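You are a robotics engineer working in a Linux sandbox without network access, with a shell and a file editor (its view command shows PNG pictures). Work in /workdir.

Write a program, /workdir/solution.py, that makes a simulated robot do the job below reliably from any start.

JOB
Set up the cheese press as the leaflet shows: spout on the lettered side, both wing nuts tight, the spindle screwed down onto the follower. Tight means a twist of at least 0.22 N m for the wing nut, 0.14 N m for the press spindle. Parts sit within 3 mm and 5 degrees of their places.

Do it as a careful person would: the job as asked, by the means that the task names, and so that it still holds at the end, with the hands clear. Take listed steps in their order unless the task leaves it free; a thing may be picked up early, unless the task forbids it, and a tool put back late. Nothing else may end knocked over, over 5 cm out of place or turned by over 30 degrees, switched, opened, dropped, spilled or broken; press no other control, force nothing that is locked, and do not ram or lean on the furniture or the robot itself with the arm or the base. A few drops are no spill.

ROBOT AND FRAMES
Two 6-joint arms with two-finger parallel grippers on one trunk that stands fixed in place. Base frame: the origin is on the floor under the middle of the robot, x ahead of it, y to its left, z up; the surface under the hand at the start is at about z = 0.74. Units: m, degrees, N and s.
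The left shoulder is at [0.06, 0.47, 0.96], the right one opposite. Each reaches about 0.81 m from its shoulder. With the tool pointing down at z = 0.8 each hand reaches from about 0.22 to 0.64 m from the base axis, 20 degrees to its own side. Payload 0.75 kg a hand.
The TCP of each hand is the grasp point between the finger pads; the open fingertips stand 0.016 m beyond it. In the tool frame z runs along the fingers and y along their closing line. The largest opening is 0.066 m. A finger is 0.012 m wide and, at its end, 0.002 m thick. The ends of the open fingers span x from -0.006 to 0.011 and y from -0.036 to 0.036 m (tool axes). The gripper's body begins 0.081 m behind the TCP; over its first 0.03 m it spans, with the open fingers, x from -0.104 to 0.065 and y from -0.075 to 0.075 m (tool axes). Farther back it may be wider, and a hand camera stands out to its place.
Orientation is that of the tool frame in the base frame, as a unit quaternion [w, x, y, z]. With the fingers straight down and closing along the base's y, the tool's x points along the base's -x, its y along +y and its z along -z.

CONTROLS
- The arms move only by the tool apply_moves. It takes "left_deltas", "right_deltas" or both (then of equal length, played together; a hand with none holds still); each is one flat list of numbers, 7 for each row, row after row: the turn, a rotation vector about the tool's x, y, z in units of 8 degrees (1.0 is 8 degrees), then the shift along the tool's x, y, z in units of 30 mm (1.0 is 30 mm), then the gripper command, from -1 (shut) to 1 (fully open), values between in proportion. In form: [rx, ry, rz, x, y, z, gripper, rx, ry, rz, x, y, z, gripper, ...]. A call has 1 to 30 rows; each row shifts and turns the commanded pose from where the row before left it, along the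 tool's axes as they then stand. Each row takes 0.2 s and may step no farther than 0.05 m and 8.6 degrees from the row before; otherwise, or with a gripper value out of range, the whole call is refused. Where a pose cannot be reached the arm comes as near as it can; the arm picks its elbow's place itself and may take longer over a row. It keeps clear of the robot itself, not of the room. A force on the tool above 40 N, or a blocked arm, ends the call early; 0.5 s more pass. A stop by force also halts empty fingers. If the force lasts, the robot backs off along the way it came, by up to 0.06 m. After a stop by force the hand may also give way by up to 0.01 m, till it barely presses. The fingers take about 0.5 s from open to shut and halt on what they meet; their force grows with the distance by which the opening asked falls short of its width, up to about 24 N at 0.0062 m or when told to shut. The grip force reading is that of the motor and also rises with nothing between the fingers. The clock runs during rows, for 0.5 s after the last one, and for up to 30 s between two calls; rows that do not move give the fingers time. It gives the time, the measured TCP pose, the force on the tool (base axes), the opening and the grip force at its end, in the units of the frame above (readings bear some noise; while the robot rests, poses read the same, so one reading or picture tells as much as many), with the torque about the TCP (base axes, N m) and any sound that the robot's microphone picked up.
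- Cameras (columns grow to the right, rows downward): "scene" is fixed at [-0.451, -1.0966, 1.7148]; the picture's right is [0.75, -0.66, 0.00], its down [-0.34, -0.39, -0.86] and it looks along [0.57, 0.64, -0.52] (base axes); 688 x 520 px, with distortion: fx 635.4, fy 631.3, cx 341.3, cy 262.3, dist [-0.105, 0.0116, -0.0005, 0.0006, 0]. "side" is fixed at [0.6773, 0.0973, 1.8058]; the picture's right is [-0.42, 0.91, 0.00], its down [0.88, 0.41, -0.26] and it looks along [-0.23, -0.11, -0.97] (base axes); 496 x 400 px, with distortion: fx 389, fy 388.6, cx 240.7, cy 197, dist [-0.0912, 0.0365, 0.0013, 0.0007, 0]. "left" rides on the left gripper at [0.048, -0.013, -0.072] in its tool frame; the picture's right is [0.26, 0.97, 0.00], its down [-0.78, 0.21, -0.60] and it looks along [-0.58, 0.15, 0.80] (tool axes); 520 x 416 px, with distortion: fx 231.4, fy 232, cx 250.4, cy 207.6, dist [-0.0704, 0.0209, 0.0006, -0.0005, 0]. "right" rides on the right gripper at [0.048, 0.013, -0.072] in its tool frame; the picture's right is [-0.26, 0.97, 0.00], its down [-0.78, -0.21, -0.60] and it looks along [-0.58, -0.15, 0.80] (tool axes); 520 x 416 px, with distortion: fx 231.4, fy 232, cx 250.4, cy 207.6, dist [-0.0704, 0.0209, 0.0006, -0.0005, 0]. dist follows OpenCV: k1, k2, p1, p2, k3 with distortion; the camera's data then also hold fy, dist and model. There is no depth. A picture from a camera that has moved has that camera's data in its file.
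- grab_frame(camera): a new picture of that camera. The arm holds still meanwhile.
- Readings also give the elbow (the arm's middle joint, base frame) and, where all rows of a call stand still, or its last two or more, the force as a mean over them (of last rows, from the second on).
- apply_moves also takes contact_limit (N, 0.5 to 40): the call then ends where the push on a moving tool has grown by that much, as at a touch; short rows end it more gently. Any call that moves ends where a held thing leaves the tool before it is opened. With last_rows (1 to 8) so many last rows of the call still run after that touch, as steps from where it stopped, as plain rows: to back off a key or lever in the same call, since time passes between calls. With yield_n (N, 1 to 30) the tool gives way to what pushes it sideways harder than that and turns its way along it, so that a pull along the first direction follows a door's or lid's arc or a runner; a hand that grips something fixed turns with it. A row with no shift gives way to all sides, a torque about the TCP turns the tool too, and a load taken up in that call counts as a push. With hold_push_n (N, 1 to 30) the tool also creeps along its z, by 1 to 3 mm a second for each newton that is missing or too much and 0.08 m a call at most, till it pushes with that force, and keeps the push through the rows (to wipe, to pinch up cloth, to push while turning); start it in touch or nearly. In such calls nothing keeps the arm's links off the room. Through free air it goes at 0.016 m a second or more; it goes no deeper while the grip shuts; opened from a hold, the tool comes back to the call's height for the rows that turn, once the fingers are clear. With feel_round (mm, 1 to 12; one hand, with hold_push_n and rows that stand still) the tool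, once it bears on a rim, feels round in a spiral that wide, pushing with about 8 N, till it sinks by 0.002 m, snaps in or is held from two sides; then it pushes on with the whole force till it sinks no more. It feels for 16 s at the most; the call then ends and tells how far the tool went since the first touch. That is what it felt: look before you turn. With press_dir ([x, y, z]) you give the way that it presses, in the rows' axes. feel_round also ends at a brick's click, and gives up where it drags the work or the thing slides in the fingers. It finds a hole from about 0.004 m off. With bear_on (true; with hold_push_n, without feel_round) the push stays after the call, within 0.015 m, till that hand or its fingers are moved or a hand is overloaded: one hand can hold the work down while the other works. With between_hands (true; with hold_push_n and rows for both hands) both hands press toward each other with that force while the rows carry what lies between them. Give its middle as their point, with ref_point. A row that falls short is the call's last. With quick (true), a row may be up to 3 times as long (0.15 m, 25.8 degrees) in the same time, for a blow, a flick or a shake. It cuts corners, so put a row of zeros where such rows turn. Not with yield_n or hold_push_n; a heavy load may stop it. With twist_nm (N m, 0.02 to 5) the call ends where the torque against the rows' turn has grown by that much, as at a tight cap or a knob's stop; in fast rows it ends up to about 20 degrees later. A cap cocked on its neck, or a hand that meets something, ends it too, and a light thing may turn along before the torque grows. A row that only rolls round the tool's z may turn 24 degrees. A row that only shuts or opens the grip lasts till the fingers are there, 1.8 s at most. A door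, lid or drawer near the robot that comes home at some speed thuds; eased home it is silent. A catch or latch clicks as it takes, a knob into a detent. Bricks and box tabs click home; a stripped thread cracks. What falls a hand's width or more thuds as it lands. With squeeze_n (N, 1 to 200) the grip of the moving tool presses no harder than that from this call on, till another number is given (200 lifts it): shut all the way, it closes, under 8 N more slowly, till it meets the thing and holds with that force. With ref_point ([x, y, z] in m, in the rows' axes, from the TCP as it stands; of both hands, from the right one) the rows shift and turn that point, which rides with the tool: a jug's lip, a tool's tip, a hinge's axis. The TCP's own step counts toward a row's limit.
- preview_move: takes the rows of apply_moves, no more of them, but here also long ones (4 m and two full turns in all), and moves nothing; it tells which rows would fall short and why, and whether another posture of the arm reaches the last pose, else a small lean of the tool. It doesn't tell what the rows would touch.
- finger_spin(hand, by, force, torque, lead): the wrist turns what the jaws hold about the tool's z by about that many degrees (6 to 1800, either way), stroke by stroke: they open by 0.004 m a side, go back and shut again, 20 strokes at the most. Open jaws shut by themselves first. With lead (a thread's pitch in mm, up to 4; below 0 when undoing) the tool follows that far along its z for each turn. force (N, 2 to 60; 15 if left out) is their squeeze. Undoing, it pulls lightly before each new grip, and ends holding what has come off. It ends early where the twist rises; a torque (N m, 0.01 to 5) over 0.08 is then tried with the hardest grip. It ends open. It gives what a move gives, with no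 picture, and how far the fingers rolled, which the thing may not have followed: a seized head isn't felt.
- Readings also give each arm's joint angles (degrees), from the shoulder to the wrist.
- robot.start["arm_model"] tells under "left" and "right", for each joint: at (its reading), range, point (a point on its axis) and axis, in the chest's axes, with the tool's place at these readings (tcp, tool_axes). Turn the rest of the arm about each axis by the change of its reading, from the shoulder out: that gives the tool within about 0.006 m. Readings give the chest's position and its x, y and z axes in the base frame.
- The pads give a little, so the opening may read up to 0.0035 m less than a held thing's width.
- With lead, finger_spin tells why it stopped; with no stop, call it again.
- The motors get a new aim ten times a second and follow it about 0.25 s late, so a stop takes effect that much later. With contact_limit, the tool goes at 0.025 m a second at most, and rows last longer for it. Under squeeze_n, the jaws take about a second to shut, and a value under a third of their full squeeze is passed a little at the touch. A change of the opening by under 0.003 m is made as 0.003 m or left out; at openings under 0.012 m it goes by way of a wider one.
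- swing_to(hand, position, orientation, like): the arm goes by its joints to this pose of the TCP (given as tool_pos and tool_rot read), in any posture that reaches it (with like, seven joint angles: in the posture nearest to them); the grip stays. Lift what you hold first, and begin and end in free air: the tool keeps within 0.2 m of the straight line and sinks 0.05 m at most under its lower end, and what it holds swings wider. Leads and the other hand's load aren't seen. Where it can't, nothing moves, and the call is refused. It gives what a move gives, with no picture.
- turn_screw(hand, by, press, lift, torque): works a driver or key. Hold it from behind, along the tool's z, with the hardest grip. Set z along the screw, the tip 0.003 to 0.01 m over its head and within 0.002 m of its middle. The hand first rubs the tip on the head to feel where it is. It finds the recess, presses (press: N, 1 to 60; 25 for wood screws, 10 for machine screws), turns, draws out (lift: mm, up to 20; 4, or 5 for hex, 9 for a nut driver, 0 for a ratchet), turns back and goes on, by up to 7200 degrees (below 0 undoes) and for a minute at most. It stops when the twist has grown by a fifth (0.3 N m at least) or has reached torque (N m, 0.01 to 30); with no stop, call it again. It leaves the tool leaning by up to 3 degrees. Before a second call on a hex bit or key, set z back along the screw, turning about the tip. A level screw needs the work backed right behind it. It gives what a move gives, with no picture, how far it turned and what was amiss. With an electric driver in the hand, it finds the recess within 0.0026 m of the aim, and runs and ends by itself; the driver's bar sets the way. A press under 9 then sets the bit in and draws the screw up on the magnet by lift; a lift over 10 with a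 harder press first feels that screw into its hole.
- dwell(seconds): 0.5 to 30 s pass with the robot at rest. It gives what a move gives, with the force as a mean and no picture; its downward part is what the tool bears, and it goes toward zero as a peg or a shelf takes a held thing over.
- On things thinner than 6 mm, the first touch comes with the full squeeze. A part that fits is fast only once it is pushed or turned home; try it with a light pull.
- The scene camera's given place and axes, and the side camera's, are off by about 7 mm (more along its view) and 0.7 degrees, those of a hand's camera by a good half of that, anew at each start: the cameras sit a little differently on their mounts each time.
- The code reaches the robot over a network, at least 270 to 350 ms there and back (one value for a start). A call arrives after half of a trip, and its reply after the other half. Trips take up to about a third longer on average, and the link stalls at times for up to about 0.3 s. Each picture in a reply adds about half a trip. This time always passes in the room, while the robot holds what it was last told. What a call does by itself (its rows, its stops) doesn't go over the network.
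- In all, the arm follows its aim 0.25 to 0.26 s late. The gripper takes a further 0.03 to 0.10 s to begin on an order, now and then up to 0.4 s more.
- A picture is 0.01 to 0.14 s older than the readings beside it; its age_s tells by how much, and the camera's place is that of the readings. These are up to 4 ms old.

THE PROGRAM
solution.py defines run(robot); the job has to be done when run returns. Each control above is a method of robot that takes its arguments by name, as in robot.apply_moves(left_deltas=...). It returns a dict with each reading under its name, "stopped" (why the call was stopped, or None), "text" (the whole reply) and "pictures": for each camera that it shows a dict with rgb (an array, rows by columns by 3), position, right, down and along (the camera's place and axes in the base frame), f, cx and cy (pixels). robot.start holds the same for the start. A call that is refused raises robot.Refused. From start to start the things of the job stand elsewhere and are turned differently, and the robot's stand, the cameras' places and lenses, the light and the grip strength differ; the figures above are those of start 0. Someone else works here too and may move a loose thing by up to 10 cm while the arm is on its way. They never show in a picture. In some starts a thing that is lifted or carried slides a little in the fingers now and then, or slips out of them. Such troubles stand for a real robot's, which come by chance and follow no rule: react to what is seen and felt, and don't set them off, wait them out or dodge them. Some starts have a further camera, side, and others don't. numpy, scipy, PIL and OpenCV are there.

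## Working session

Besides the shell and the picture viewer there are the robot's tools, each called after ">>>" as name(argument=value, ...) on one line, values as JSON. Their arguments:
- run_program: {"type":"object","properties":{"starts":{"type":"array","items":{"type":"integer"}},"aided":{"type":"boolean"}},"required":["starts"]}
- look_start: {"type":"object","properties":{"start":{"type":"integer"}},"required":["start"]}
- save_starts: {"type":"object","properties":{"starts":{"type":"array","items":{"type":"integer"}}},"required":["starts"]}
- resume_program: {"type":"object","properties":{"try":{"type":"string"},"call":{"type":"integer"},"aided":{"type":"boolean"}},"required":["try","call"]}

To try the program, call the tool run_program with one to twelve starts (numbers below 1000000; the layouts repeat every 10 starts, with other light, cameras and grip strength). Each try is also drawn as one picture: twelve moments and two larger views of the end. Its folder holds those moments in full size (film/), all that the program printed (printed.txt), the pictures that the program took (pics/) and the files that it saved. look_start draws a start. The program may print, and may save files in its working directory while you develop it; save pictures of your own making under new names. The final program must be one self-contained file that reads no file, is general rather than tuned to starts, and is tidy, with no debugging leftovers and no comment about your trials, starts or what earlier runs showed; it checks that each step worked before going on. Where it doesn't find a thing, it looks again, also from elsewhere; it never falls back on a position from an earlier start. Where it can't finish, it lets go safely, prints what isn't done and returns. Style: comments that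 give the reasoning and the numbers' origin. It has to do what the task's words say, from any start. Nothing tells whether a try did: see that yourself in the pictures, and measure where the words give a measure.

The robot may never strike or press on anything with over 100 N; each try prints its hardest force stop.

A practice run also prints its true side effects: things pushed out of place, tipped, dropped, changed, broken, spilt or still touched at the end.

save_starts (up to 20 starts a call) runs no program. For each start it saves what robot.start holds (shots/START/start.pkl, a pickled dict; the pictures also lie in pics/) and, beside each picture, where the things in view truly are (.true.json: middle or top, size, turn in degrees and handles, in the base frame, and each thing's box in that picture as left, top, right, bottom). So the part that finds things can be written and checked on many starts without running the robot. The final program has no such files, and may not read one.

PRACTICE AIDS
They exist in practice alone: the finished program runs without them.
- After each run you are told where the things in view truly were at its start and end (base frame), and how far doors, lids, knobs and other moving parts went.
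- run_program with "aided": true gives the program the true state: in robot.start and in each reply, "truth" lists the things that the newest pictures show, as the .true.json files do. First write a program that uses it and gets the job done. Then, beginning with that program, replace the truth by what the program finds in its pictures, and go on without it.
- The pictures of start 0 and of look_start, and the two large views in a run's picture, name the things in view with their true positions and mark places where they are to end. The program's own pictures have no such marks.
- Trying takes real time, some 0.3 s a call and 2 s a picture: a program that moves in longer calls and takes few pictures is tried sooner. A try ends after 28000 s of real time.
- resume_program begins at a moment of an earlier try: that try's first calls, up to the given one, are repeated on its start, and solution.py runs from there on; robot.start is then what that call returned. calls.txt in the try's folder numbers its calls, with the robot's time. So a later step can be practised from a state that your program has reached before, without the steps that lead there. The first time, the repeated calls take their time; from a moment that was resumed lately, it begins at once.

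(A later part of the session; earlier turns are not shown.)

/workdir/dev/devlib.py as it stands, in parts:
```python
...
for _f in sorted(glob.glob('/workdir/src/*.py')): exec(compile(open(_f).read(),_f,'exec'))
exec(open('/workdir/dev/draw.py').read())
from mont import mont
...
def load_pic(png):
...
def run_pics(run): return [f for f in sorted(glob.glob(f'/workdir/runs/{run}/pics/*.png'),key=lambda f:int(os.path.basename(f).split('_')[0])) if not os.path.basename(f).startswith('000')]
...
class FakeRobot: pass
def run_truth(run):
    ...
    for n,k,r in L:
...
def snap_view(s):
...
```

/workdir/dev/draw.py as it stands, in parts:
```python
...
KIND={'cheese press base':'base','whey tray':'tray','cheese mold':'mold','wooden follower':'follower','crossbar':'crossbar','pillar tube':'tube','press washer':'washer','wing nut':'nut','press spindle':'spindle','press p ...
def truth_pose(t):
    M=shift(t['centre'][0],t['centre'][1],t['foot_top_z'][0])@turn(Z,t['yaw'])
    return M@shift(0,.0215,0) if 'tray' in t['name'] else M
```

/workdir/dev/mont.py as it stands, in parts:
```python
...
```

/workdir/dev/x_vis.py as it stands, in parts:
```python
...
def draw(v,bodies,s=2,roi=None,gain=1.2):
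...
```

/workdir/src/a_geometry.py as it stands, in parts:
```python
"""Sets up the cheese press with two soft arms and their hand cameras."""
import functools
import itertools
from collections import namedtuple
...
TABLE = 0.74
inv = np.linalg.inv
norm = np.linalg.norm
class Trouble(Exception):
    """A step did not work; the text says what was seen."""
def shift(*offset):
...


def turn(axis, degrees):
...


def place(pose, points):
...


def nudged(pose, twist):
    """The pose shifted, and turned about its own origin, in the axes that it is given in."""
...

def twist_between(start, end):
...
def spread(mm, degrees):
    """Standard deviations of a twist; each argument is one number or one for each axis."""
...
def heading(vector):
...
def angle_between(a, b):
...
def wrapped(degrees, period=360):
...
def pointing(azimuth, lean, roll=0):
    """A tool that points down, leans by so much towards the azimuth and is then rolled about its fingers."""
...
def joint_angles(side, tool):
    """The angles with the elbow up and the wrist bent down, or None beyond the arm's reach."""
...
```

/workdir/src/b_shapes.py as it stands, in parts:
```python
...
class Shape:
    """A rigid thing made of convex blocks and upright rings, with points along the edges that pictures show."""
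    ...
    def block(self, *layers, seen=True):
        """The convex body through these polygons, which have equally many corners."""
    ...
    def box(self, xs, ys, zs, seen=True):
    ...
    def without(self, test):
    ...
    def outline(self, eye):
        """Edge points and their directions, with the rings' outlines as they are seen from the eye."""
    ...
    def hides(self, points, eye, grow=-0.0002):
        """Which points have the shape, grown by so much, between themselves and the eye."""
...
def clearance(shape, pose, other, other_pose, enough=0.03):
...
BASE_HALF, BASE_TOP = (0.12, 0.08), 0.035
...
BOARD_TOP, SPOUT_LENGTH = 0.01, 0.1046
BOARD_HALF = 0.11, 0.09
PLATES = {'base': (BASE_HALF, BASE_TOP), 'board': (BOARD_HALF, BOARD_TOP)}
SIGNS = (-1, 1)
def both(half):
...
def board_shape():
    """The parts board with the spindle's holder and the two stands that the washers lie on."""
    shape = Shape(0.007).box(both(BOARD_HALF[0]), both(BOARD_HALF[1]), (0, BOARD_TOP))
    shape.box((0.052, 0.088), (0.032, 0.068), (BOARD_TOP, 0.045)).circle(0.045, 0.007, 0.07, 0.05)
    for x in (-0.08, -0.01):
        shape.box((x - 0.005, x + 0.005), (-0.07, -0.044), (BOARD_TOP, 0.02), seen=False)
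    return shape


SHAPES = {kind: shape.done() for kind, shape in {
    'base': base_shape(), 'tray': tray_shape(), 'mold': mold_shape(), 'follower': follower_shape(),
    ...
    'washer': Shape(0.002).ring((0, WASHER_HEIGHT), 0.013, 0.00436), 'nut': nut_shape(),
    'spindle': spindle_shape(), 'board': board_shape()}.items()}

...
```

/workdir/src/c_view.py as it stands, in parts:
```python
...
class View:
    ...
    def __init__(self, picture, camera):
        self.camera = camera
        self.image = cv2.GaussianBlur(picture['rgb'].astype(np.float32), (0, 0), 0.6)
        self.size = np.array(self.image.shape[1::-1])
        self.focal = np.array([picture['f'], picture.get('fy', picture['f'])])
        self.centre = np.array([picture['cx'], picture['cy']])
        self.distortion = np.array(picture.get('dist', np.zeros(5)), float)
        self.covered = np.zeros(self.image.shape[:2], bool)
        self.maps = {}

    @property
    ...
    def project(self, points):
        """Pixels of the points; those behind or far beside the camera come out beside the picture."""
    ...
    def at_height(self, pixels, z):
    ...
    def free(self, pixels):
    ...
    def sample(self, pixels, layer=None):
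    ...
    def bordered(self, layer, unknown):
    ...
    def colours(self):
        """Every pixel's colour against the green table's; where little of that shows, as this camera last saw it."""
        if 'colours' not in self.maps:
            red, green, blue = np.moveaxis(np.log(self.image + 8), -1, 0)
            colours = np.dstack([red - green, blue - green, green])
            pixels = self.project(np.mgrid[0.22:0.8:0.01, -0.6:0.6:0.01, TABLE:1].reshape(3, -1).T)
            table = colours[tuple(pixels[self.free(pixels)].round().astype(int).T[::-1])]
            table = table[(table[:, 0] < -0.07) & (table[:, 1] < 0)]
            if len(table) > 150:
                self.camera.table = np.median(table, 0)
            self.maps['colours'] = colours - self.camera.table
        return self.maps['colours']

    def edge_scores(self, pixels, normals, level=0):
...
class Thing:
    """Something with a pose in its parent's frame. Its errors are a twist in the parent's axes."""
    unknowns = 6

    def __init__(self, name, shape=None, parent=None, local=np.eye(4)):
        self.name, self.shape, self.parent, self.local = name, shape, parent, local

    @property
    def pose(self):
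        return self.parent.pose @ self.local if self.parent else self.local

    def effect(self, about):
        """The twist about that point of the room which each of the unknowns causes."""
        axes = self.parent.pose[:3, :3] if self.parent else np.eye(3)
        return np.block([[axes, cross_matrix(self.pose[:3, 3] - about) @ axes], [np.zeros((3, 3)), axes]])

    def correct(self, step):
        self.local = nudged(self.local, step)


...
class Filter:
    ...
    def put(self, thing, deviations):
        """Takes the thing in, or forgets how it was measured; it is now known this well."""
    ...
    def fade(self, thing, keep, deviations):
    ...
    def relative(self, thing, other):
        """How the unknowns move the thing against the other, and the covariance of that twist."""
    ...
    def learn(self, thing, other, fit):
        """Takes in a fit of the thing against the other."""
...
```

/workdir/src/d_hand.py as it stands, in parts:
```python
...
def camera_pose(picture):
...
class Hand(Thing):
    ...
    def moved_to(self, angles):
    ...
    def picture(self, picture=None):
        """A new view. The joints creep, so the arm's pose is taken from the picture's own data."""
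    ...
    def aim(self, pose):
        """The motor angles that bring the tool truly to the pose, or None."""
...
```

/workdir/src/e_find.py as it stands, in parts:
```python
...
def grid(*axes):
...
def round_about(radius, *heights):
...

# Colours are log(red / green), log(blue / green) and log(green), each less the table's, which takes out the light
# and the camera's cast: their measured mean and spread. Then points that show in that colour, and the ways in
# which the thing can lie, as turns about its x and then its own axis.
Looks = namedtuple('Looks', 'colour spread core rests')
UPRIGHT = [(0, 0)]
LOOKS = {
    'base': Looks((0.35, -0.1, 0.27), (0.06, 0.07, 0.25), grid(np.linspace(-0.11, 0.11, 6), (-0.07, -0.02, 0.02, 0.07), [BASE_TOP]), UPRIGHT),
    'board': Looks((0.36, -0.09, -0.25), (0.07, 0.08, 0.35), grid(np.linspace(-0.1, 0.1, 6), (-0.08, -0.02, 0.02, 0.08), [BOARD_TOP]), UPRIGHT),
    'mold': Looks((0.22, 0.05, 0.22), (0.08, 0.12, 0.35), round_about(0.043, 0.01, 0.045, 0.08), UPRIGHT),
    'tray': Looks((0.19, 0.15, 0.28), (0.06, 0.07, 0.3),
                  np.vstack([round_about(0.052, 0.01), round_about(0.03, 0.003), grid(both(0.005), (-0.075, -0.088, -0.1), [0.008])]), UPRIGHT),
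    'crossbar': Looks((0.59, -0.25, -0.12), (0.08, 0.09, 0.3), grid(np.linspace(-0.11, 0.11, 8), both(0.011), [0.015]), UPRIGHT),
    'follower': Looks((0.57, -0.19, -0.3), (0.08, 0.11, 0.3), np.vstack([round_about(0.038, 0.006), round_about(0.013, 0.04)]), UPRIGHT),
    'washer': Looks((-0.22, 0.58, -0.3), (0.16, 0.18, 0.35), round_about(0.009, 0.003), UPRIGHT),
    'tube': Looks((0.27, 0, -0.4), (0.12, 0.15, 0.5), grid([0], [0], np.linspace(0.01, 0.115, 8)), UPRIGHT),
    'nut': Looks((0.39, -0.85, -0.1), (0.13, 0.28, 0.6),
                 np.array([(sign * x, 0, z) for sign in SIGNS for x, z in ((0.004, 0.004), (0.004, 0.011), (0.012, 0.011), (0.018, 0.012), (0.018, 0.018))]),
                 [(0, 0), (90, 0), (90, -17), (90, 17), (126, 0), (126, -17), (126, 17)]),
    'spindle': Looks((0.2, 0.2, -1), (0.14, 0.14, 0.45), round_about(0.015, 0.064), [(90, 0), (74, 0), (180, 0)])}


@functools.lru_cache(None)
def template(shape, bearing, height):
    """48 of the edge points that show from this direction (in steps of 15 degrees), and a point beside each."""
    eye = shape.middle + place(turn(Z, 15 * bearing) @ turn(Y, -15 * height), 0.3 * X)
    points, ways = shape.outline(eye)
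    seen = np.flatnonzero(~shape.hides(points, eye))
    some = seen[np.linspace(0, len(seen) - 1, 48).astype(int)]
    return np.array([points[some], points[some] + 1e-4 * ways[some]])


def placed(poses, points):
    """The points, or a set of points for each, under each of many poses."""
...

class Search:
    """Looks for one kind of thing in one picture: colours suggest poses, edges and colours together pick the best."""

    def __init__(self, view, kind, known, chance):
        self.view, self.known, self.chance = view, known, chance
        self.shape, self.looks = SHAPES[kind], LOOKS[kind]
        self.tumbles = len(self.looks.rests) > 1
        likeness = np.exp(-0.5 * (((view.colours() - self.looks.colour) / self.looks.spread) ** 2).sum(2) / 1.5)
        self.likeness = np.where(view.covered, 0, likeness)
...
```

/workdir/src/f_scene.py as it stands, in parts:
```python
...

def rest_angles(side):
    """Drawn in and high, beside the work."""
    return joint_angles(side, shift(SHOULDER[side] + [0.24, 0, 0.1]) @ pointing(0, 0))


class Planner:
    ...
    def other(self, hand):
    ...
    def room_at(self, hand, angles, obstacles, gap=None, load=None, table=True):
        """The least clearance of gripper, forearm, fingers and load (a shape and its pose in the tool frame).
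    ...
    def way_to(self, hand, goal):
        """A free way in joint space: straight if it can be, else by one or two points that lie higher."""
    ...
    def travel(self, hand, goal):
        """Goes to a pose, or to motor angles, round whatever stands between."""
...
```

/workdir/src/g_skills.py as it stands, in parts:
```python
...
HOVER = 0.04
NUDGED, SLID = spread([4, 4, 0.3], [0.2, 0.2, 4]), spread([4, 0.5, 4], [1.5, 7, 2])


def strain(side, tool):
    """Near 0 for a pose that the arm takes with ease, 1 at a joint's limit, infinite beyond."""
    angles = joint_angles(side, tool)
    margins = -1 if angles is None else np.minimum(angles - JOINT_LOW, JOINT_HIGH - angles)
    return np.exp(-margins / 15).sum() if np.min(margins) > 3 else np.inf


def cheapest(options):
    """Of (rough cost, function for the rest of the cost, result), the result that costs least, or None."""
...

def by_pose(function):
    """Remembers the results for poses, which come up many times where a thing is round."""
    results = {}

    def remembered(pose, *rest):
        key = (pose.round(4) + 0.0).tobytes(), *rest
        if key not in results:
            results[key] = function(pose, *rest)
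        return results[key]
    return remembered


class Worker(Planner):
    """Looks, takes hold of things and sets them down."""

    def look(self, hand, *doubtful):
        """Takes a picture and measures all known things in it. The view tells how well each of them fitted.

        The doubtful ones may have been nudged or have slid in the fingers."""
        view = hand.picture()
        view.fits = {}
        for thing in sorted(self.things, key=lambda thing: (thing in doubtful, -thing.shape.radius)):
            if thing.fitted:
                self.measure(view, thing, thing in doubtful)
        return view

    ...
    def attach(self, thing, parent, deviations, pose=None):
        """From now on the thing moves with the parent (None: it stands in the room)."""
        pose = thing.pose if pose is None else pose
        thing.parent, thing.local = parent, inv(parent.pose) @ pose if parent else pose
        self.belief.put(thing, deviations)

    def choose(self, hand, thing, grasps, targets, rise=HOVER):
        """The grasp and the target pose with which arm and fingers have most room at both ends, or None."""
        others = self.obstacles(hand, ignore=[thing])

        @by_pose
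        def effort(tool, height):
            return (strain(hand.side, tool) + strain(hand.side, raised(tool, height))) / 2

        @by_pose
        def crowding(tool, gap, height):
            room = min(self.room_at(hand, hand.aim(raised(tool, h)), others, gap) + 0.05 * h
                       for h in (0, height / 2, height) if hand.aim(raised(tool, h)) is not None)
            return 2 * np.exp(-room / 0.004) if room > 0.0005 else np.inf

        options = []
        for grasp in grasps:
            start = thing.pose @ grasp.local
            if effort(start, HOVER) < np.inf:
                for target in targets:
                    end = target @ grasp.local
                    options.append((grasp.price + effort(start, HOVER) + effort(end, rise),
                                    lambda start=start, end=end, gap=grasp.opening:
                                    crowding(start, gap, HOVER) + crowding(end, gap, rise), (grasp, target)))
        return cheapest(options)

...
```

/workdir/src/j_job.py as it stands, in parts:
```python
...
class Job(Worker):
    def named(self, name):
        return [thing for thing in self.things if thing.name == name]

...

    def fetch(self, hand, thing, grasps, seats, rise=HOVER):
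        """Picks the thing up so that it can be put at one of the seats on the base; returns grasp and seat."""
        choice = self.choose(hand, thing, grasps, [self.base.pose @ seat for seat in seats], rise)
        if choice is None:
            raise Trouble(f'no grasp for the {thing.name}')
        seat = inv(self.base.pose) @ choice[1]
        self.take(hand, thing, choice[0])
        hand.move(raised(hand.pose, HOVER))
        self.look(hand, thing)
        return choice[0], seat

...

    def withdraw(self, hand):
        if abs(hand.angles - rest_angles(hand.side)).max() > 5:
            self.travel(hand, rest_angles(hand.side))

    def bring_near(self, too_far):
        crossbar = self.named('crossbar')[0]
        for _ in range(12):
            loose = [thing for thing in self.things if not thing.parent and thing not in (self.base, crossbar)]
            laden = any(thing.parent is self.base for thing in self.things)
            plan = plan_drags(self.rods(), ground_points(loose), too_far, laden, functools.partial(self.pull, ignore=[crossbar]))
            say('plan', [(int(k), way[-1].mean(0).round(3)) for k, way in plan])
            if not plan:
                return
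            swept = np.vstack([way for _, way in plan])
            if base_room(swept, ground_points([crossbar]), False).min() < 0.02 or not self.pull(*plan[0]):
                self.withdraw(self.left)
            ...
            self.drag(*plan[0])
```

View /workdir/v/a.png

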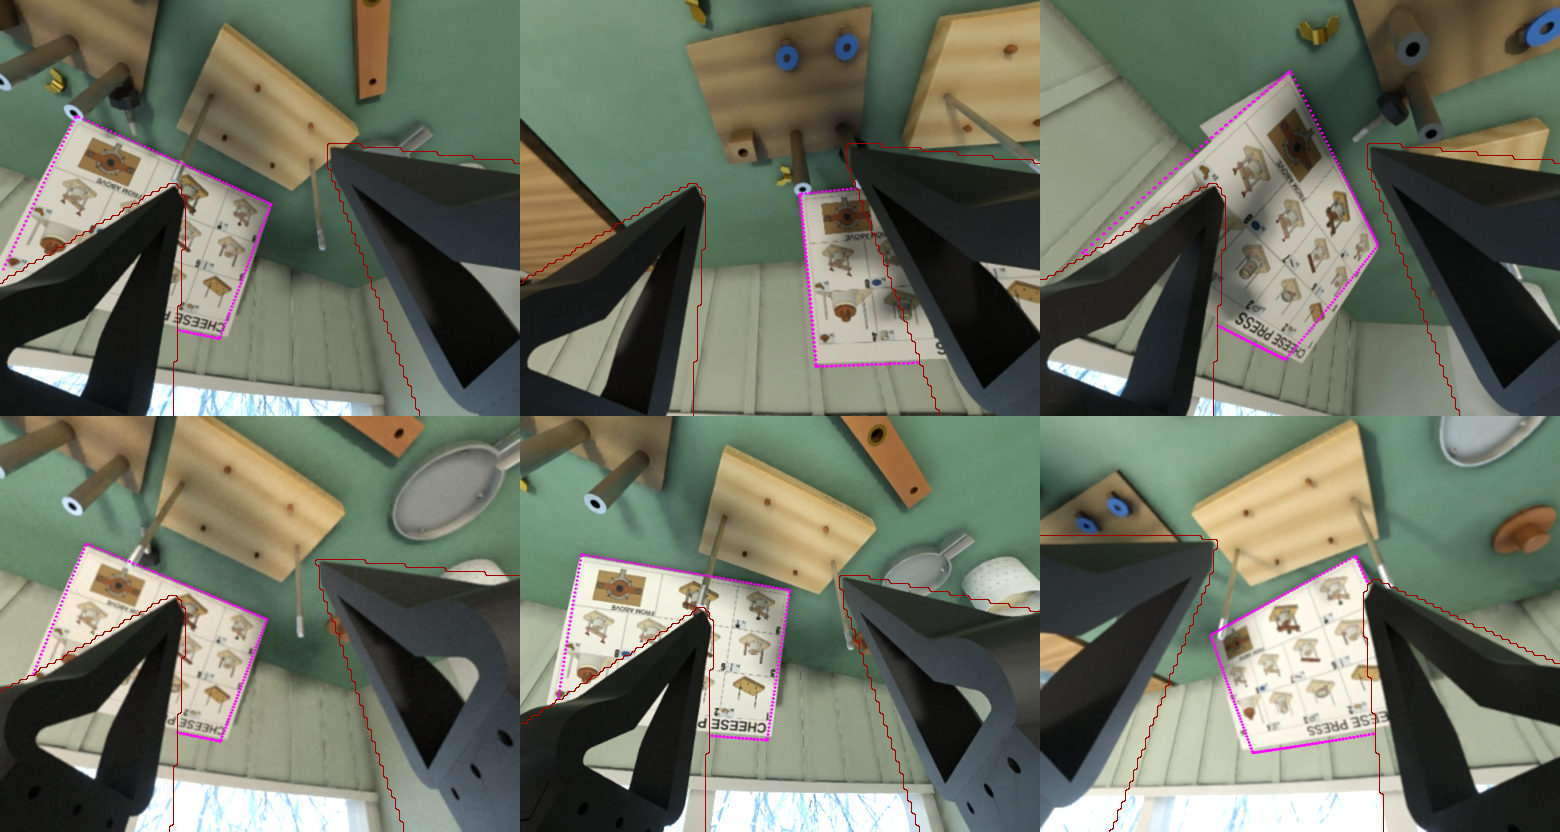

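```bash
cd /workdir; python3 - <<'E'
s=open('src/b_shapes.py').read()
s=s.replace('''SHAPES = {kind''','''def leaflet_shape():
    """An A3 sheet that leans back on its stand; the origin is the middle of its foot."""
    shape = Shape(0.012).block(*[[(x, 0, 0), (x, 0.134, 0.265), (x, 0.193, 0)] for x in both(0.21)])
    return shape.without(lambda x, y, z: y > 0.51 * z + 0.002)


SHAPES = {kind''').replace("'board': board_shape()}","'board': board_shape(), 'leaflet': leaflet_shape()}")
open('src/b_shapes.py','w').write(s)

s=open('src/e_find.py').read()
a=s.index("# Colours are log(");b=s.index("@functools.lru_cache(None)")
s=s[:a]+'''# Colours are log(red / green), log(blue / green) and log(green), each less the table's, which takes out the light
# and the camera's cast: their measured mean and spread. Then points that show in that colour, the part of the edges
# that fits at the least when the pose is right, the ways in which the thing can lie (turns about x and about its own
# axis), and by how many degrees it may be off these. Large things come first, since they calibrate the arms.
Looks = namedtuple('Looks', 'colour spread core quality rests tumble', defaults=([(0, 0)], 0))
LOOKS = {
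    'base': Looks((0.35, -0.1, 0.27), (0.06, 0.07, 0.25),
                  grid(np.linspace(-0.11, 0.11, 6), (-0.07, -0.02, 0.02, 0.07), [BASE_TOP]), 0.78),
    'board': Looks((0.36, -0.09, -0.25), (0.07, 0.08, 0.35),
                   grid(np.linspace(-0.1, 0.1, 6), (-0.08, -0.02, 0.02, 0.08), [BOARD_TOP]), 0.68),
    'leaflet': Looks((0.29, 0.08, 0.55), (0.08, 0.1, 0.3),
                     np.array([(x, 0.506 * z, z) for x in np.linspace(-0.2, 0.2, 7) for z in (0.006, 0.085, 0.16)]), 0.6),
    'mold': Looks((0.22, 0.05, 0.22), (0.08, 0.12, 0.35), round_about(0.043, 0.01, 0.045, 0.08), 0.72),
    'tray': Looks((0.19, 0.15, 0.28), (0.06, 0.07, 0.3),
                  np.vstack([round_about(0.052, 0.01), round_about(0.03, 0.003),
                             grid(both(0.005), (-0.075, -0.088, -0.1), [0.008])]), 0.6),
    'crossbar': Looks((0.59, -0.25, -0.12), (0.08, 0.09, 0.3), grid(np.linspace(-0.11, 0.11, 8), both(0.011), [0.015]), 0.8),
    'follower': Looks((0.57, -0.19, -0.3), (0.08, 0.11, 0.3),
                      np.vstack([round_about(0.038, 0.006), round_about(0.013, 0.04)]), 0.72),
    'tube': Looks((0.27, 0, -0.4), (0.12, 0.15, 0.5), grid([0], [0], np.linspace(0.01, 0.115, 8)), 0.8),
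    'washer': Looks((-0.22, 0.58, -0.3), (0.16, 0.18, 0.35), round_about(0.009, 0.003), 0.7),
    'nut': Looks((0.39, -0.85, -0.1), (0.13, 0.28, 0.6),
                 np.array([(sign * x, 0, z) for sign in SIGNS
                           for x, z in ((0.004, 0.004), (0.004, 0.011), (0.012, 0.011), (0.018, 0.012), (0.018, 0.018))]),
                 0.68, [(0, 0), *itertools.product((90, 126), (-17, 0, 17))], 8),
    'spindle': Looks((0.2, 0.2, -1), (0.14, 0.14, 0.45), round_about(0.015, 0.064), 0.66, [(90, 0), (73, 0), (180, 0)], 2)}
PAIRS = 'tube', 'washer', 'nut'
# The middle of the part of the table that the arms reach, and its half widths.
FIELD = (0.53, -0.03), (0.36, 0.68)


'''+s[b:]
a=s.index("class Search:")
s=s[:a]+'''# A thing found: how convincing it is, the view, and its pose in the camera's frame.
Sighting = namedtuple('Sighting', 'merit view local')


class Search:
    """Looks for one kind of thing in one picture: colours suggest poses, edges and colours together pick the best."""

    def __init__(self, view, kind, known, chance):
        self.view, self.kind, self.known, self.chance = view, kind, known, chance
        self.shape, self.looks = SHAPES[kind], LOOKS[kind]
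        self.plates = [thing for thing in known if thing.name in PLATES and self.shape.radius < 0.07]
        self.likeness = np.exp(-(((view.colours() - self.looks.colour) / self.looks.spread) ** 2).sum(2) / 3)
        self.bordered = view.bordered(self.likeness, 0.3)

    def middles(self, poses):
        return placed(poses, self.shape.middle[None])[:, 0]

    def settled(self, poses):
        """The poses lowered onto the table, or onto the base, the board or a stand on it where they are over one."""
        floor = np.full(len(poses), TABLE)
        for plate in self.plates:
            over = place(inv(plate.pose), self.middles(poses))[:, :2]
            floor[(abs(over) < PLATES[plate.name][0]).all(1)] = TABLE + PLATES[plate.name][1]
            if (plate.name, self.kind) == ('board', 'washer'):
                floor[norm(over[:, None] - STANDS, axis=2).min(1) < 0.016] = TABLE + STAND_TOP
        poses[:, 2, 3] = floor - ((poses[:, 2, :3] @ self.shape.skin[::3].T).min(1) if self.looks.tumble else 0)
        return poses

    def suggestions(self, count=4000):
        """Poses that put some point of the core on some pixel of the right colour, over the table."""
        pixels = grid(*[np.arange(1, size, 2) for size in self.view.size])
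        weights = cv2.erode(self.likeness * ~self.view.covered, np.ones((2, 2)))[pixels[:, 1], pixels[:, 0]] ** 3
        spots = self.view.at_height(pixels, TABLE + self.shape.middle[2])
        weights = weights * (abs(spots[:, :2] - FIELD[0]) < FIELD[1]).all(1) + 1e-12
        pixels = pixels[self.chance.choice(len(pixels), count, p=weights / weights.sum())]
        rests = np.array(self.looks.rests)[self.chance.integers(len(self.looks.rests), size=count)]
        poses = np.tile(np.eye(4), (count, 1, 1))
        poses[:, :3, :3] = Rotation.from_euler('ZXZ', np.c_[self.chance.uniform(0, 360, count), rests], True).as_matrix()
        core = self.looks.core[self.chance.integers(len(self.looks.core), size=(count, 1))]
        for _ in range(3):
            points = placed(self.settled(poses), core)[:, 0]
            poses[:, :3, 3] += self.view.at_height(pixels, points[:, 2:]) - points
        return self.settled(poses[(abs(poses[:, :2, 3] - FIELD[0]) < FIELD[1]).all(1)])

    def colour_scores(self, poses):
        index = self.view.index(self.view.project(placed(poses, self.looks.core)))
        return self.bordered[index[..., 1], index[..., 0]].mean(1) / 255

    def scores(self, poses, level=0):
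        x, y, z = (np.einsum('nij,ni->nj', poses[:, :3, :3], self.view.eye - poses[:, :3, 3]) - self.shape.middle).T
        steps = (np.degrees([np.arctan2(y, x), np.arctan2(z, np.hypot(x, y))]) / 15).round().astype(int).T
        points = np.array([template(self.shape, *step) for step in steps.tolist()])
        pixels, beside = (self.view.project(placed(poses, points[:, k])) for k in (0, 1))
        return self.view.edge_scores(pixels, (beside - pixels)[..., ::-1] * [1, -1], level) + 0.7 * self.colour_scores(poses)

    def improved(self, poses):
        """Scatters copies round the best poses, ever more closely; returns the best score and pose."""
        pixel = norm(self.view.eye - poses[0, :3, 3]) / self.view.focal[0]
        for width, level in ((5, 2), (4, 2), (3, 1), (2, 1), (1.3, 0), (0.8, 0)):
            copies = poses[self.chance.integers(len(poses), size=200)]
            middles = self.middles(copies)
            turns = self.chance.normal(size=(200, 3)) * [self.looks.tumble / 20, self.looks.tumble / 20, 1]
            turns *= min(0.3, width * pixel / self.shape.radius)
            copies[:, :3, :3] = Rotation.from_rotvec(turns).as_matrix() @ copies[:, :3, :3]
            copies[:, :3, 3] += middles - self.middles(copies) + self.chance.normal(0, 0.7 * width * pixel, (200, 3))
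            poses = np.vstack([poses, self.settled(copies)])
            scores = self.scores(poses, level)
            poses = poses[np.argsort(-scores)[:8]]
        return scores.max(), poses[0]

    def vacant(self, pose, least):
        middle = place(pose, self.shape.middle)
        return all(norm(middle - place(thing.pose, thing.shape.middle)) > 0.016
                   and clearance(self.shape, pose, thing.shape, thing.pose, 0) > least
                   for thing in self.known if thing not in self.plates)

    def candidates(self):
        """The best poses from a few different places and turns, best first."""
        poses, results = self.suggestions(), []
        colours = self.colour_scores(poses)
        poses = poses[np.argsort(-colours)[:min(1500, (colours > 0.35).sum())]]
        poses = poses[np.argsort(-self.scores(poses, 2))] if len(poses) else poses
        while len(poses) and len(results) < 5:
            apart = norm(placed(poses, self.looks.core) - place(poses[0], self.looks.core), axis=2).mean(1) / self.shape.radius
            away = norm(self.middles(poses) - self.middles(poses[:1]), axis=1) / self.shape.radius
            if self.vacant(poses[0], -0.012):
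                results.append(self.improved(poses[apart < 0.3][:8]))
                poses = poses[(apart > 0.3) & ((away > 0.5) | (len(results) < 3))]
            else:
                poses = poses[away > 0.3]
        return [pose for _, pose in sorted(results, key=lambda result: -result[0]) if self.vacant(pose, -0.006)]

    def sightings(self, slack):
        """The candidates whose edges truly fit, given so much slack; whole, near and clear ones count most."""
        found, blockers = [], [(thing.shape, thing.pose) for thing in self.known]
        for pose in self.candidates()[:3]:
            eye = place(inv(pose), self.view.eye)
            if norm(eye) < 0.4 + 1.5 * self.shape.radius:
                fit = self.view.fit(self.shape, pose, np.diag(slack ** 2), blockers)
                pose = nudged(pose, fit.twist)
                shown = fit.points / np.sum(~self.shape.hides(self.shape.outline(eye)[0], eye))
                if fit.quality > self.looks.quality and shown > 0.45:
                    merit = fit.quality + self.scores(pose[None])[0] + 0.3 * shown - norm(eye)
                    found.append(Sighting(merit, self.view, inv(self.view.camera.pose) @ pose))
        return found


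'''
open('src/e_find.py','w').write(s)
s=open('src/b_shapes.py').read()
s=s.replace("BOARD_HALF = 0.11, 0.09\n","BOARD_HALF, STANDS, STAND_TOP = (0.11, 0.09), ((-0.08, -0.057), (-0.01, -0.057)), 0.02\n")
s=s.replace("""    for x in (-0.08, -0.01):
        shape.box((x - 0.005, x + 0.005), (-0.07, -0.044), (BOARD_TOP, 0.02), seen=False)""","""    for x, y in STANDS:
        shape.box((x - 0.005, x + 0.005), (y - 0.013, y + 0.013), (BOARD_TOP, STAND_TOP), seen=False)""")
open('src/b_shapes.py','w').write(s)

# move look/measure/attach into a Finder layer
s=open('src/g_skills.py').read()
a=s.index("    def look(");b=s.index("    def choose(")
s=s[:a]+s[b:]
a=s.index("def strain(");b=s.index("def by_pose(")
helpers=s[a:b];s=s[:a]+s[b:]
s=s.replace("class Worker(Planner):\n    \"\"\"Looks, takes hold of things and sets them down.\"\"\"","class Worker(Finder):\n    \"\"\"Takes hold of things and sets them down.\"\"\"")
s=s.replace("NUDGED, SLID = spread([4, 4, 0.3], [0.2, 0.2, 4]), spread([4, 0.5, 4], [1.5, 7, 2])\n","")
open('src/g_skills.py','w').write(s)
s=open('src/f_scene.py').read()
s=s.replace("def rest_angles(side):",helpers+"def rest_angles(side):")
open('src/f_scene.py','w').write(s)
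E
cat > src/f_sight.py <<'E'
# ------------------------------------------------------------------ looking

# How far a thing may have been nudged on its support, or have slid between the pads.
NUDGED, SLID = spread([4, 4, 0.3], [0.2, 0.2, 4]), spread([4, 0.5, 4], [1.5, 7, 2])
# Tool poses (x, y, z, azimuth, lean, roll) from which the left camera sees its side of the table. They are higher
# than all parts. The right arm takes them mirrored.
SURVEY = ((0.27, 0.36, 1.04, 0, 0, 0), (0.28, 0.1, 1.04, 0, 0, 0), (0.43, 0.06, 1.04, -20, 15, 20),
          (0.46, 0.3, 1.02, 0, 10, 0), (0.64, 0.3, 1.02, -20, 20, 50), (0.55, 0.48, 1.0, -80, 20, 0),
          (0.38, 0.42, 1.0, -60, 25, 0))
# The middle of what the fingers leave free of a picture, as a direction in the tool frame.
SIGHT = place(turn(Y, -15), Z)
HALF_TURN = turn(Z, 180)


def resting_slack(kind, mm=3, degrees=4):
    """What is unknown of a thing that has been laid on its support in one of its ways."""
    tumble = LOOKS[kind].tumble
    return spread([mm, mm, 0.4 + tumble / 3], [0.15 + tumble, 0.15 + tumble, degrees])


class Finder(Planner):
    """Finds the things and keeps their poses up to date."""

    def named(self, name):
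        return [thing for thing in self.things if thing.name == name]

    @property
    def base(self):
        return self.named('base')[0]

    def attach(self, thing, parent, deviations, pose=None):
        """From now on the thing moves with the parent (None: it stands in the room)."""
        pose = thing.pose if pose is None else pose
        thing.parent, thing.local = parent, inv(parent.pose) @ pose if parent else pose
        self.belief.put(thing, deviations)

    def blockers(self, thing):
        return [(other.shape, other.pose) for other in self.things if other is not thing]

    def look(self, hand, *doubtful, view=None):
        """Takes a picture and measures all known things in it. The view tells how well each of them fitted.

        The doubtful ones may have been nudged or have slid in the fingers."""
        view = view or hand.picture()
        for thing in sorted(self.things, key=lambda thing: (thing in doubtful, -thing.shape.radius)):
            if thing.name != 'leaflet':
                self.measure(view, thing, thing in doubtful)
        return view

    def measure(self, view, thing, doubtful=False):
        if norm(view.eye - thing.pose[:3, 3]) > 0.3 + 3 * thing.shape.radius:
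            return
        covariance = self.belief.relative(thing, view.camera)[1]
        fit = view.fit(thing.shape, thing.pose, covariance, self.blockers(thing))
        if doubtful and fit.points > 20 and fit.quality < 0.8:
            slack = SLID if isinstance(thing.parent, Hand) else NUDGED
            effect = thing.effect(thing.pose[:3, 3]) * slack
            wide = view.fit(thing.shape, thing.pose, covariance + effect @ effect.T, self.blockers(thing))
            if wide.quality > max(0.65, fit.quality + 0.12):
                self.belief.fade(thing, 1, slack)
                fit = wide
        if fit.points > 20:
            view.fits[thing] = fit.quality
            if fit.quality > 0.58:
                self.belief.learn(thing, view.camera, fit)

    def sightings(self, view, kind, thing=None):
        """Searches the view for that kind, wherever no known thing but the one that is sought stands."""
        known = [other for other in self.things if other is not thing and other.parent is not thing or not thing]
        # The arm's own errors tilt and lift the table in the picture.
        arm = self.belief.effect(view.camera, view.eye)
        tilt = np.sqrt(np.diag(arm @ self.belief.covariance @ arm.T)) * [0, 0, 1, 1, 1, 0]
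        slack = np.hypot(resting_slack(kind), tilt + 0.15 * tilt[3] * np.array([1, 1, 1, 0, 0, 0]))
        return Search(view, kind, known, self.chance).sightings(slack)

    def adopt(self, thing, sighting, anew=True):
        """Takes the sighting for the thing: as its new place, or as one more measurement of the old one."""
        view, pose = sighting.view, sighting.view.camera.pose @ sighting.local
        if thing.name == 'base' and thing in self.things and pose[:3, 0] @ thing.pose[:3, 0] < 0:
            pose = pose @ HALF_TURN
        if anew:
            level = pose if LOOKS[thing.name].tumble else shift(pose[:3, 3]) @ turn(Z, heading(pose[:3, 0]))
            search = Search(view, thing.name, [other for other in self.things if other is not thing], self.chance)
            self.attach(thing, None, resting_slack(thing.name, 30, 20), search.settled(level[None].copy())[0])
        fit = view.fit(thing.shape, pose, np.diag(spread(2, 1) ** 2), self.blockers(thing))
        if thing.name != 'leaflet':
            offset = twist_between(thing.pose, pose)
            self.belief.learn(thing, view.camera, fit._replace(pull=fit.pull + fit.information @ offset))
        thing.lost = False

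    def recalled(self, views):
        """Yields older views, each with its arm reckoned to be where it then was."""
        now = [hand.angles for hand in self.hands]
        for view in views:
            view.hand.moved_to(view.angles)
            yield view
        for hand, angles in zip(self.hands, now):
            hand.moved_to(angles)

    def tour(self, hand, scatter=0):
        """Yields views from the survey poses, which are scattered by so much for a second look."""
        sign = 1 if hand is self.left else -1
        self.withdraw(self.other(hand))
        for pose in SURVEY:
            x, y, z, azimuth, lean, roll = pose + scatter * self.chance.normal(0, [0.04, 0.05, 0, 25, 6, 25])
            angles = hand.aim(shift(x, sign * y, z + 0.03 * scatter) @ pointing(sign * azimuth, lean, sign * roll))
            if angles is not None and self.way_to(hand, angles):
                self.travel(hand, angles)
                yield hand.picture()

    def survey(self):
        """Finds all things. The base, seen from everywhere, first tells how far off each arm's joints read."""
        for scatter in (0, 1, 1, 1):
            views = [view for hand in (self.right, self.left) for view in self.tour(hand, scatter)]
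            for kind in LOOKS:
                if len(self.named(kind)) < 1 + (kind in PAIRS) and (kind == 'base' or self.things):
                    self.discover(kind, views)
            for view in self.recalled(views):
                self.look(view.hand, view=view)
            missing = [kind for kind in LOOKS if len(self.named(kind)) < 1 + (kind in PAIRS)]
            if not missing or missing == ['leaflet']:
                return
        raise Trouble('did not find: ' + ', '.join(missing))

    def discover(self, kind, views):
        found = [sighting for view in self.recalled(views) for sighting in self.sightings(view, kind)]
        found.sort(key=lambda sighting: -sighting.merit)
        used = []
        for sighting, view in zip(found, self.recalled([sighting.view for sighting in found]), strict=True):
            middle = place(view.camera.pose @ sighting.local, SHAPES[kind].middle)
            twins = self.named(kind)
            apart = min((norm(place(twin.pose, twin.shape.middle) - middle) for twin in twins), default=np.inf)
            if len(twins) < 1 + (kind in PAIRS) and apart > 0.022:
                thing = Thing(kind, SHAPES[kind])
                self.adopt(thing, sighting)
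                self.things.append(thing)
            elif kind == 'base' and view not in used and apart < 0.08:
                self.adopt(self.base, sighting, anew=False)
            used.append(view)

    def vantage(self, hand, point, distance, side=Z, avoid=()):
        """Motor angles with which the camera sees the point from about that side, but from none to avoid; or None."""
        obstacles = self.obstacles(hand)

        def hindrance(angles, eye):
            around = point + (eye - point) * 0.1 + 0.012 * np.array([X, -X, Y, -Y, Z])
            hidden = np.any([shape.hides(place(inv(pose), around), place(inv(pose), eye))
                             for shape, pose in obstacles if shape.distance(place(inv(pose), point[None])) > 0.003], 0)
            return 3 * hidden.mean() if self.room_at(hand, angles, obstacles) > 0.02 else np.inf

        options = []
        for azimuth, lean, roll, far in itertools.product(range(0, 360, 30), range(0, 76, 15), (0, -60, 60, 180), (1, 1.3)):
            tool = pointing(azimuth, lean, roll)
            back = -place(tool, SIGHT)
            eye = point + far * distance * back
            tool[:3, 3] = eye - place(tool, hand.camera.local[:3, 3])
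            if strain(hand.side, tool) < np.inf and (angles := hand.aim(tool)) is not None:
                cost = 0.5 * strain(hand.side, tool) + far + angle_between(back, side) / 40 + abs(angles - hand.angles).max() / 300
                cost += 2 * any(angle_between(back, old - point) < 25 for old in avoid)
                options.append((cost, functools.partial(hindrance, angles, eye), angles))
        return cheapest(options)

    def look_at(self, hand, thing, point=None, distance=None, side=Z, avoid=()):
        point = place(thing.pose, thing.shape.middle) if point is None else point
        angles = self.vantage(hand, point, distance or 0.14 + thing.shape.radius, side, avoid)
        if angles is None:
            raise Trouble(f'the {hand.side} camera gets no view of the {thing.name}')
        self.travel(hand, angles)
        return self.look(hand, thing)

    def find(self, hand, thing):
        """Finds a thing that may have been moved or dropped: first where it was, then all over the table."""
        def views():
            eyes = []
            for distance in (0.16, 0.28, 0.25):
                with contextlib.suppress(Trouble):
                    yield self.look_at(hand, thing, distance=distance + thing.shape.radius, avoid=eyes)
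                    eyes.append(hand.camera.pose[:3, 3])
            for each, scatter in itertools.product((hand, self.other(hand)), (0, 1)):
                for view in self.tour(each, scatter):
                    yield self.look(each, view=view)

        for view in views():
            found = self.sightings(view, thing.name, thing)
            if found:
                return self.adopt(thing, max(found, key=lambda sighting: sighting.merit))
        raise Trouble(f'the {thing.name} is nowhere to be seen')

    def lettering(self, view, pose):
        """How much more restless the base's side towards -y is where the lettering would be than on its other half."""
        patches = place(pose, grid(SIGNS, np.arange(0.036, 0.112, 0.001), [-BASE_HALF[1]], np.arange(0.014, 0.027, 0.002))
                        @ np.eye(4)[:, 1:] * 1)
        return patches

    def withdraw(self, hand):
        if abs(hand.angles - rest_angles(hand.side)).max() > 5:
            self.travel(hand, rest_angles(hand.side))


E
python3 - <<'E'
import re
s=open('/workdir/src/j_job.py').read()
a=s.index("    def named(");b=s.index("    def fetch(");s=s[:a]+s[b:]
a=s.index("    def withdraw(");b=s.index("    def bring_near(");s=s[:a]+s[b:]
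open('/workdir/src/j_job.py','w').write(s)
s=open('/workdir/src/c_view.py').read()
s=s.replace("        self.maps = {}\n","        self.maps, self.fits = {}, {}\n").replace("    unknowns = 6\n","    unknowns, lost = 6, False\n")
s=s.replace("""            if len(table) > 150:
                self.camera.table""","""            if len(table) > 150 or not hasattr(self.camera, 'table'):
                self.camera.table""")
open('/workdir/src/c_view.py','w').write(s)
s=open('/workdir/src/a_geometry.py').read()
s=s.replace("import functools\n","import contextlib\nimport functools\n")
open('/workdir/src/a_geometry.py','w').write(s)
s=open('/workdir/dev/draw.py').read()
s=s.replace("    return M@shift(0,.0215,0) if 'tray' in t['name'] else M","    return M@shift(0,.0215,0) if 'tray' in t['name'] else M@shift(0,-.0965,0) if 'leaflet' in t['name'] else M")
open('/workdir/dev/draw.py','w').write(s)
E
cat > dev/d3.py <<'E'
from devlib import *
class F(Finder):
    def tour(s,hand,scatter=0):
        if scatter: return
        for f in run_pics(s.run):
            if hand.side in f:
                pic=load_pic(f);hand.moved_to(joint_angles(hand.side,camera_pose(pic)@inv(hand.mount)));v=hand.picture(pic);s.V.append(v);yield v
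for st in eval(sys.argv[1]):
    r=FakeRobot();r.start=pickle.load(open(f'/workdir/shots/{st}/start.pkl','rb'));J=F(r);J.run=f'007_start{st}';J.V=[];t0=time.time()
    try: J.survey()
    except Trouble as e: print(e)
    TT=run_truth(J.run);out=[]
    for t in J.things:
        c=min([x for x in TT if KIND[x['name']]==t.name],key=lambda x:norm(np.array(x['centre'])-t.pose[:3,3]))
        if t.name in('nut','spindle'): out.append(f"{t.name[:3]} {norm(place(t.pose,t.shape.middle)-c['centre'])*1000:.0f} t{angle_between(t.pose[:3,2],Z):.0f}/{c['tilt']}")
        else:
            e=twist_between(truth_pose(c),t.pose);y=wrapped(heading(t.pose[:3,0])-c['yaw'],{'base':180,'crossbar':180,'tray':360,'board':360,'leaflet':360}.get(t.name,.01))
            out.append(f"{t.name[:3]} {norm(e[:3])*1000:.0f}"+(f'/{y:.0f}' if abs(y)>.5 else ''))
    print(st,round(time.time()-t0),'s',', '.join(out),flush=True)
E
cd dev; (python3 d3.py "range(0,10,2)" > /tmp/a.txt 2>&1 &  python3 d3.py "range(1,10,2)" > /tmp/b.txt 2>&1; wait); cat /tmp/a.txt /tmp/b.txt
```

```text
0 39 s bas 8/1, boa 6, lea 6, mol 9, tra 8, cro 7/1, fol 8, tub 6, tub 6, was 6, was 6, nut 6 t101/90, nut 5 t89/90, spi 13 t93/90
did not find: washer, spindle
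2 40 s bas 2/1, boa 2, lea 3, mol 3, tra 2, cro 0/1, fol 2, tub 2, tub 2, was 2, nut 4 t90/90, nut 3 t90/90
4 37 s bas 4/1, boa 5/1, lea 6/2, mol 5, tra 5/1, cro 2/1, fol 5, tub 5, tub 6, was 4, was 5, nut 6 t89/90, nut 5 t88/90, spi 7 t89/90
6 37 s bas 3, boa 4/1, lea 5/1, mol 3, tra 3, cro 3, fol 3, tub 4, tub 4, was 5, was 4, nut 4 t89/90, nut 5 t89/90, spi 4 t74/74
did not find: nut
8 38 s bas 3, boa 3, lea 3, mol 2, tra 2, cro 2, fol 2, tub 2, tub 2, was 2, was 2, nut 3 t88/90, spi 3 t90/90
did not find: washer
1 40 s bas 2, boa 2, lea 3, mol 3, tra 3, cro 2, fol 3, tub 2, tub 3, was 2, nut 3 t90/90, nut 3 t90/90, spi 3 t89/90
did not find: washer
3 41 s bas 5/-1, boa 5, lea 4, mol 5, tra 4/-1, cro 4, fol 8, tub 6, tub 6, was 5, nut 6 t95/90, nut 4 t89/90, spi 7 t73/74
5 40 s bas 3, boa 3, lea 3, mol 2, tra 2, cro 3, fol 2, tub 3, tub 4, was 3, was 1, nut 3 t82/90, nut 3 t92/90, spi 3 t88/90
7 39 s bas 1, boa 1, lea 1, mol 1, tra 0, cro 1, fol 1, tub 1, tub 1, was 1, was 1, nut 2 t87/90, nut 1 t88/90, spi 3 t89/90
9 37 s bas 4, boa 4, lea 5, mol 4, tra 4, cro 3, fol 4, tub 4, tub 3, was 4, was 4, nut 4 t90/90, nut 4 t126/126, spi 3 t73/74
```

```bash
cd /workdir; python3 - <<'E'
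s=open('src/f_sight.py').read()
s=s.replace("""                if len(self.named(kind)) < 1 + (kind in PAIRS) and (kind == 'base' or self.things):
                    self.discover(kind, views)
""","""                for _ in range(self.missing(kind) * (kind == 'base' or bool(self.things))):
                    self.discover(kind, views)
""").replace("missing = [kind for kind in LOOKS if len(self.named(kind)) < 1 + (kind in PAIRS)]","missing = [kind for kind in LOOKS if self.missing(kind)]")
a=s.index("    def discover(");b=s.index("    def vantage(")
s=s[:a]+'''    def missing(self, kind):
        return 1 + (kind in PAIRS) - len(self.named(kind))

    def discover(self, kind, views):
        found = [max(seen, key=lambda sighting: sighting.merit)
                 for view in self.recalled(views) if (seen := self.sightings(view, kind))]
        found.sort(key=lambda sighting: -sighting.merit)
        thing = Thing(kind, SHAPES[kind])
        for sighting, view in zip(found, self.recalled([sighting.view for sighting in found]), strict=True):
            if thing not in self.things:
                self.adopt(thing, sighting)
                self.things.append(thing)
            elif kind == 'base' and norm((view.camera.pose @ sighting.local - thing.pose)[:3, 3]) < 0.08:
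                self.adopt(thing, sighting, anew=False)

'''+s[b:]
open('src/f_sight.py','w').write(s)
s=open('src/e_find.py').read()
s=s.replace("if norm(eye) < 0.4 + 1.5 * self.shape.radius:","if norm(eye) < 0.48 + self.shape.radius:")
open('src/e_find.py','w').write(s)
E
cd dev; cat > d4.py <<'E'
from devlib import *
ALL=pickle.load(open('/workdir/dev/survey.pkl','rb'));rng=np.random.default_rng(0);kind=sys.argv[1]
for st in eval(sys.argv[2]):
    for vi,s in enumerate(ALL[st][:7]):
        v=snap_view(s);v.camera.table=np.array([-.23,-.19,4.82]);known=[Thing(n,SHAPES[n],None,M) for n,M,_ in s['things'] if n!=kind]
        S=Search(v,kind,known,rng);out=[]
        for t in s['truth']:
            if KIND[t['name']]==kind:
                uv=v.project(np.array([t['centre']]))
                if v.free(uv).all(): out.append(f"true d{norm(v.eye-t['centre']):.2f} col {v.sample(v.project(np.array([t['centre']])+[.008,0,0])[None],v.colours())[0,0].round(2)}")
        for M in S.candidates()[:3]:
            f=v.fit(S.shape,M,np.diag(resting_slack(kind)**2),[(t.shape,t.pose) for t in known]);e=min(norm(place(M,S.shape.middle)-t['centre']) for t in s['truth'] if KIND[t['name']]==kind)
            out.append(f"[e{e*1000:.0f} q{f.quality:.2f} n{f.points} c{S.colour_scores(M[None])[0]:.2f}]")
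        print(st,vi,*out)
E
python3 d4.py washer "[1,3]"; python3 d4.py spindle "[2]"
```

```text
1 0 true d0.43 col [-0.19  0.55 -0.54] [e1 q0.96 n73 c0.94] [e1 q0.96 n73 c0.93] [e1 q0.95 n73 c0.94]
1 1 true d0.46 col [-0.17  0.53 -0.21] true d0.48 col [-0.2   0.52 -0.09] [e0 q0.89 n74 c0.88] [e1 q0.89 n74 c0.88] [e1 q0.91 n74 c0.89]
1 2 [e1 q0.91 n22 c0.49] [e2 q0.90 n21 c0.54] [e1 q0.90 n21 c0.49]
1 3 true d0.33 col [-0.3   0.66 -0.53] true d0.33 col [-0.31  0.6  -0.25] [e1 q1.00 n73 c0.84] [e1 q1.00 n73 c0.84] [e1 q1.00 n73 c0.84]
1 4 true d0.37 col [-0.33  0.63 -0.12] [e1 q0.87 n71 c0.80] [e1 q0.87 n71 c0.79] [e2 q0.87 n71 c0.82]
1 5
1 6 true d0.40 col [-0.14  0.58 -0.36] true d0.37 col [-0.21  0.59 -0.19] [e1 q0.88 n73 c0.95] [e1 q0.89 n72 c0.95] [e1 q0.88 n73 c0.95]
3 0 true d0.43 col [-0.13  0.55 -0.52] [e0 q0.92 n73 c0.85] [e1 q0.92 n73 c0.86] [e1 q0.92 n73 c0.86]
3 1 true d0.45 col [-0.16  0.53 -0.25] [e0 q0.93 n73 c0.92] [e1 q0.91 n74 c0.92] [e0 q0.92 n73 c0.92]
3 2
3 3 true d0.33 col [-0.31  0.62 -0.46] true d0.33 col [-0.33  0.6  -0.33] [e1 q1.00 n72 c0.84] [e1 q1.00 n72 c0.84] [e1 q1.00 n74 c0.83]
3 4 true d0.38 col [-0.33  0.63 -0.12] [e2 q0.82 n73 c0.80] [e0 q0.85 n72 c0.79] [e1 q0.83 n72 c0.79]
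3 5
3 6 true d0.40 col [-0.19  0.62 -0.4 ] true d0.37 col [-0.22  0.62 -0.26] [e1 q0.88 n72 c0.96] [e1 q0.86 n72 c0.96] [e0 q0.86 n73 c0.97]
2 0 [e676 q0.24 n194 c0.45] [e681 q0.25 n194 c0.45] [e663 q0.37 n190 c0.40]
2 1 true d0.58 col [ 0.21  0.09 -0.15] [e45 q0.65 n119 c0.58] [e49 q0.62 n117 c0.58] [e9 q0.58 n140 c0.54]
2 2 true d0.47 col [0.26 0.05 0.08] [e55 q0.50 n178 c0.76] [e11 q0.55 n146 c0.78] [e55 q0.51 n181 c0.76]
2 3 [e132 q0.41 n116 c0.59] [e122 q0.43 n105 c0.48] [e108 q0.41 n157 c0.35]
2 4 true d0.51 col [0.21 0.11 0.08] [e12 q0.56 n194 c0.82] [e9 q0.48 n186 c0.83] [e55 q0.62 n183 c0.76]
2 5 [e10 q0.59 n189 c0.87] [e11 q0.57 n182 c0.88] [e55 q0.61 n190 c0.76]
2 6 true d0.56 col [0.21 0.14 0.03] [e97 q0.43 n14 c0.39] [e35 q0.58 n151 c0.58] [e36 q0.59 n153 c0.60]
```

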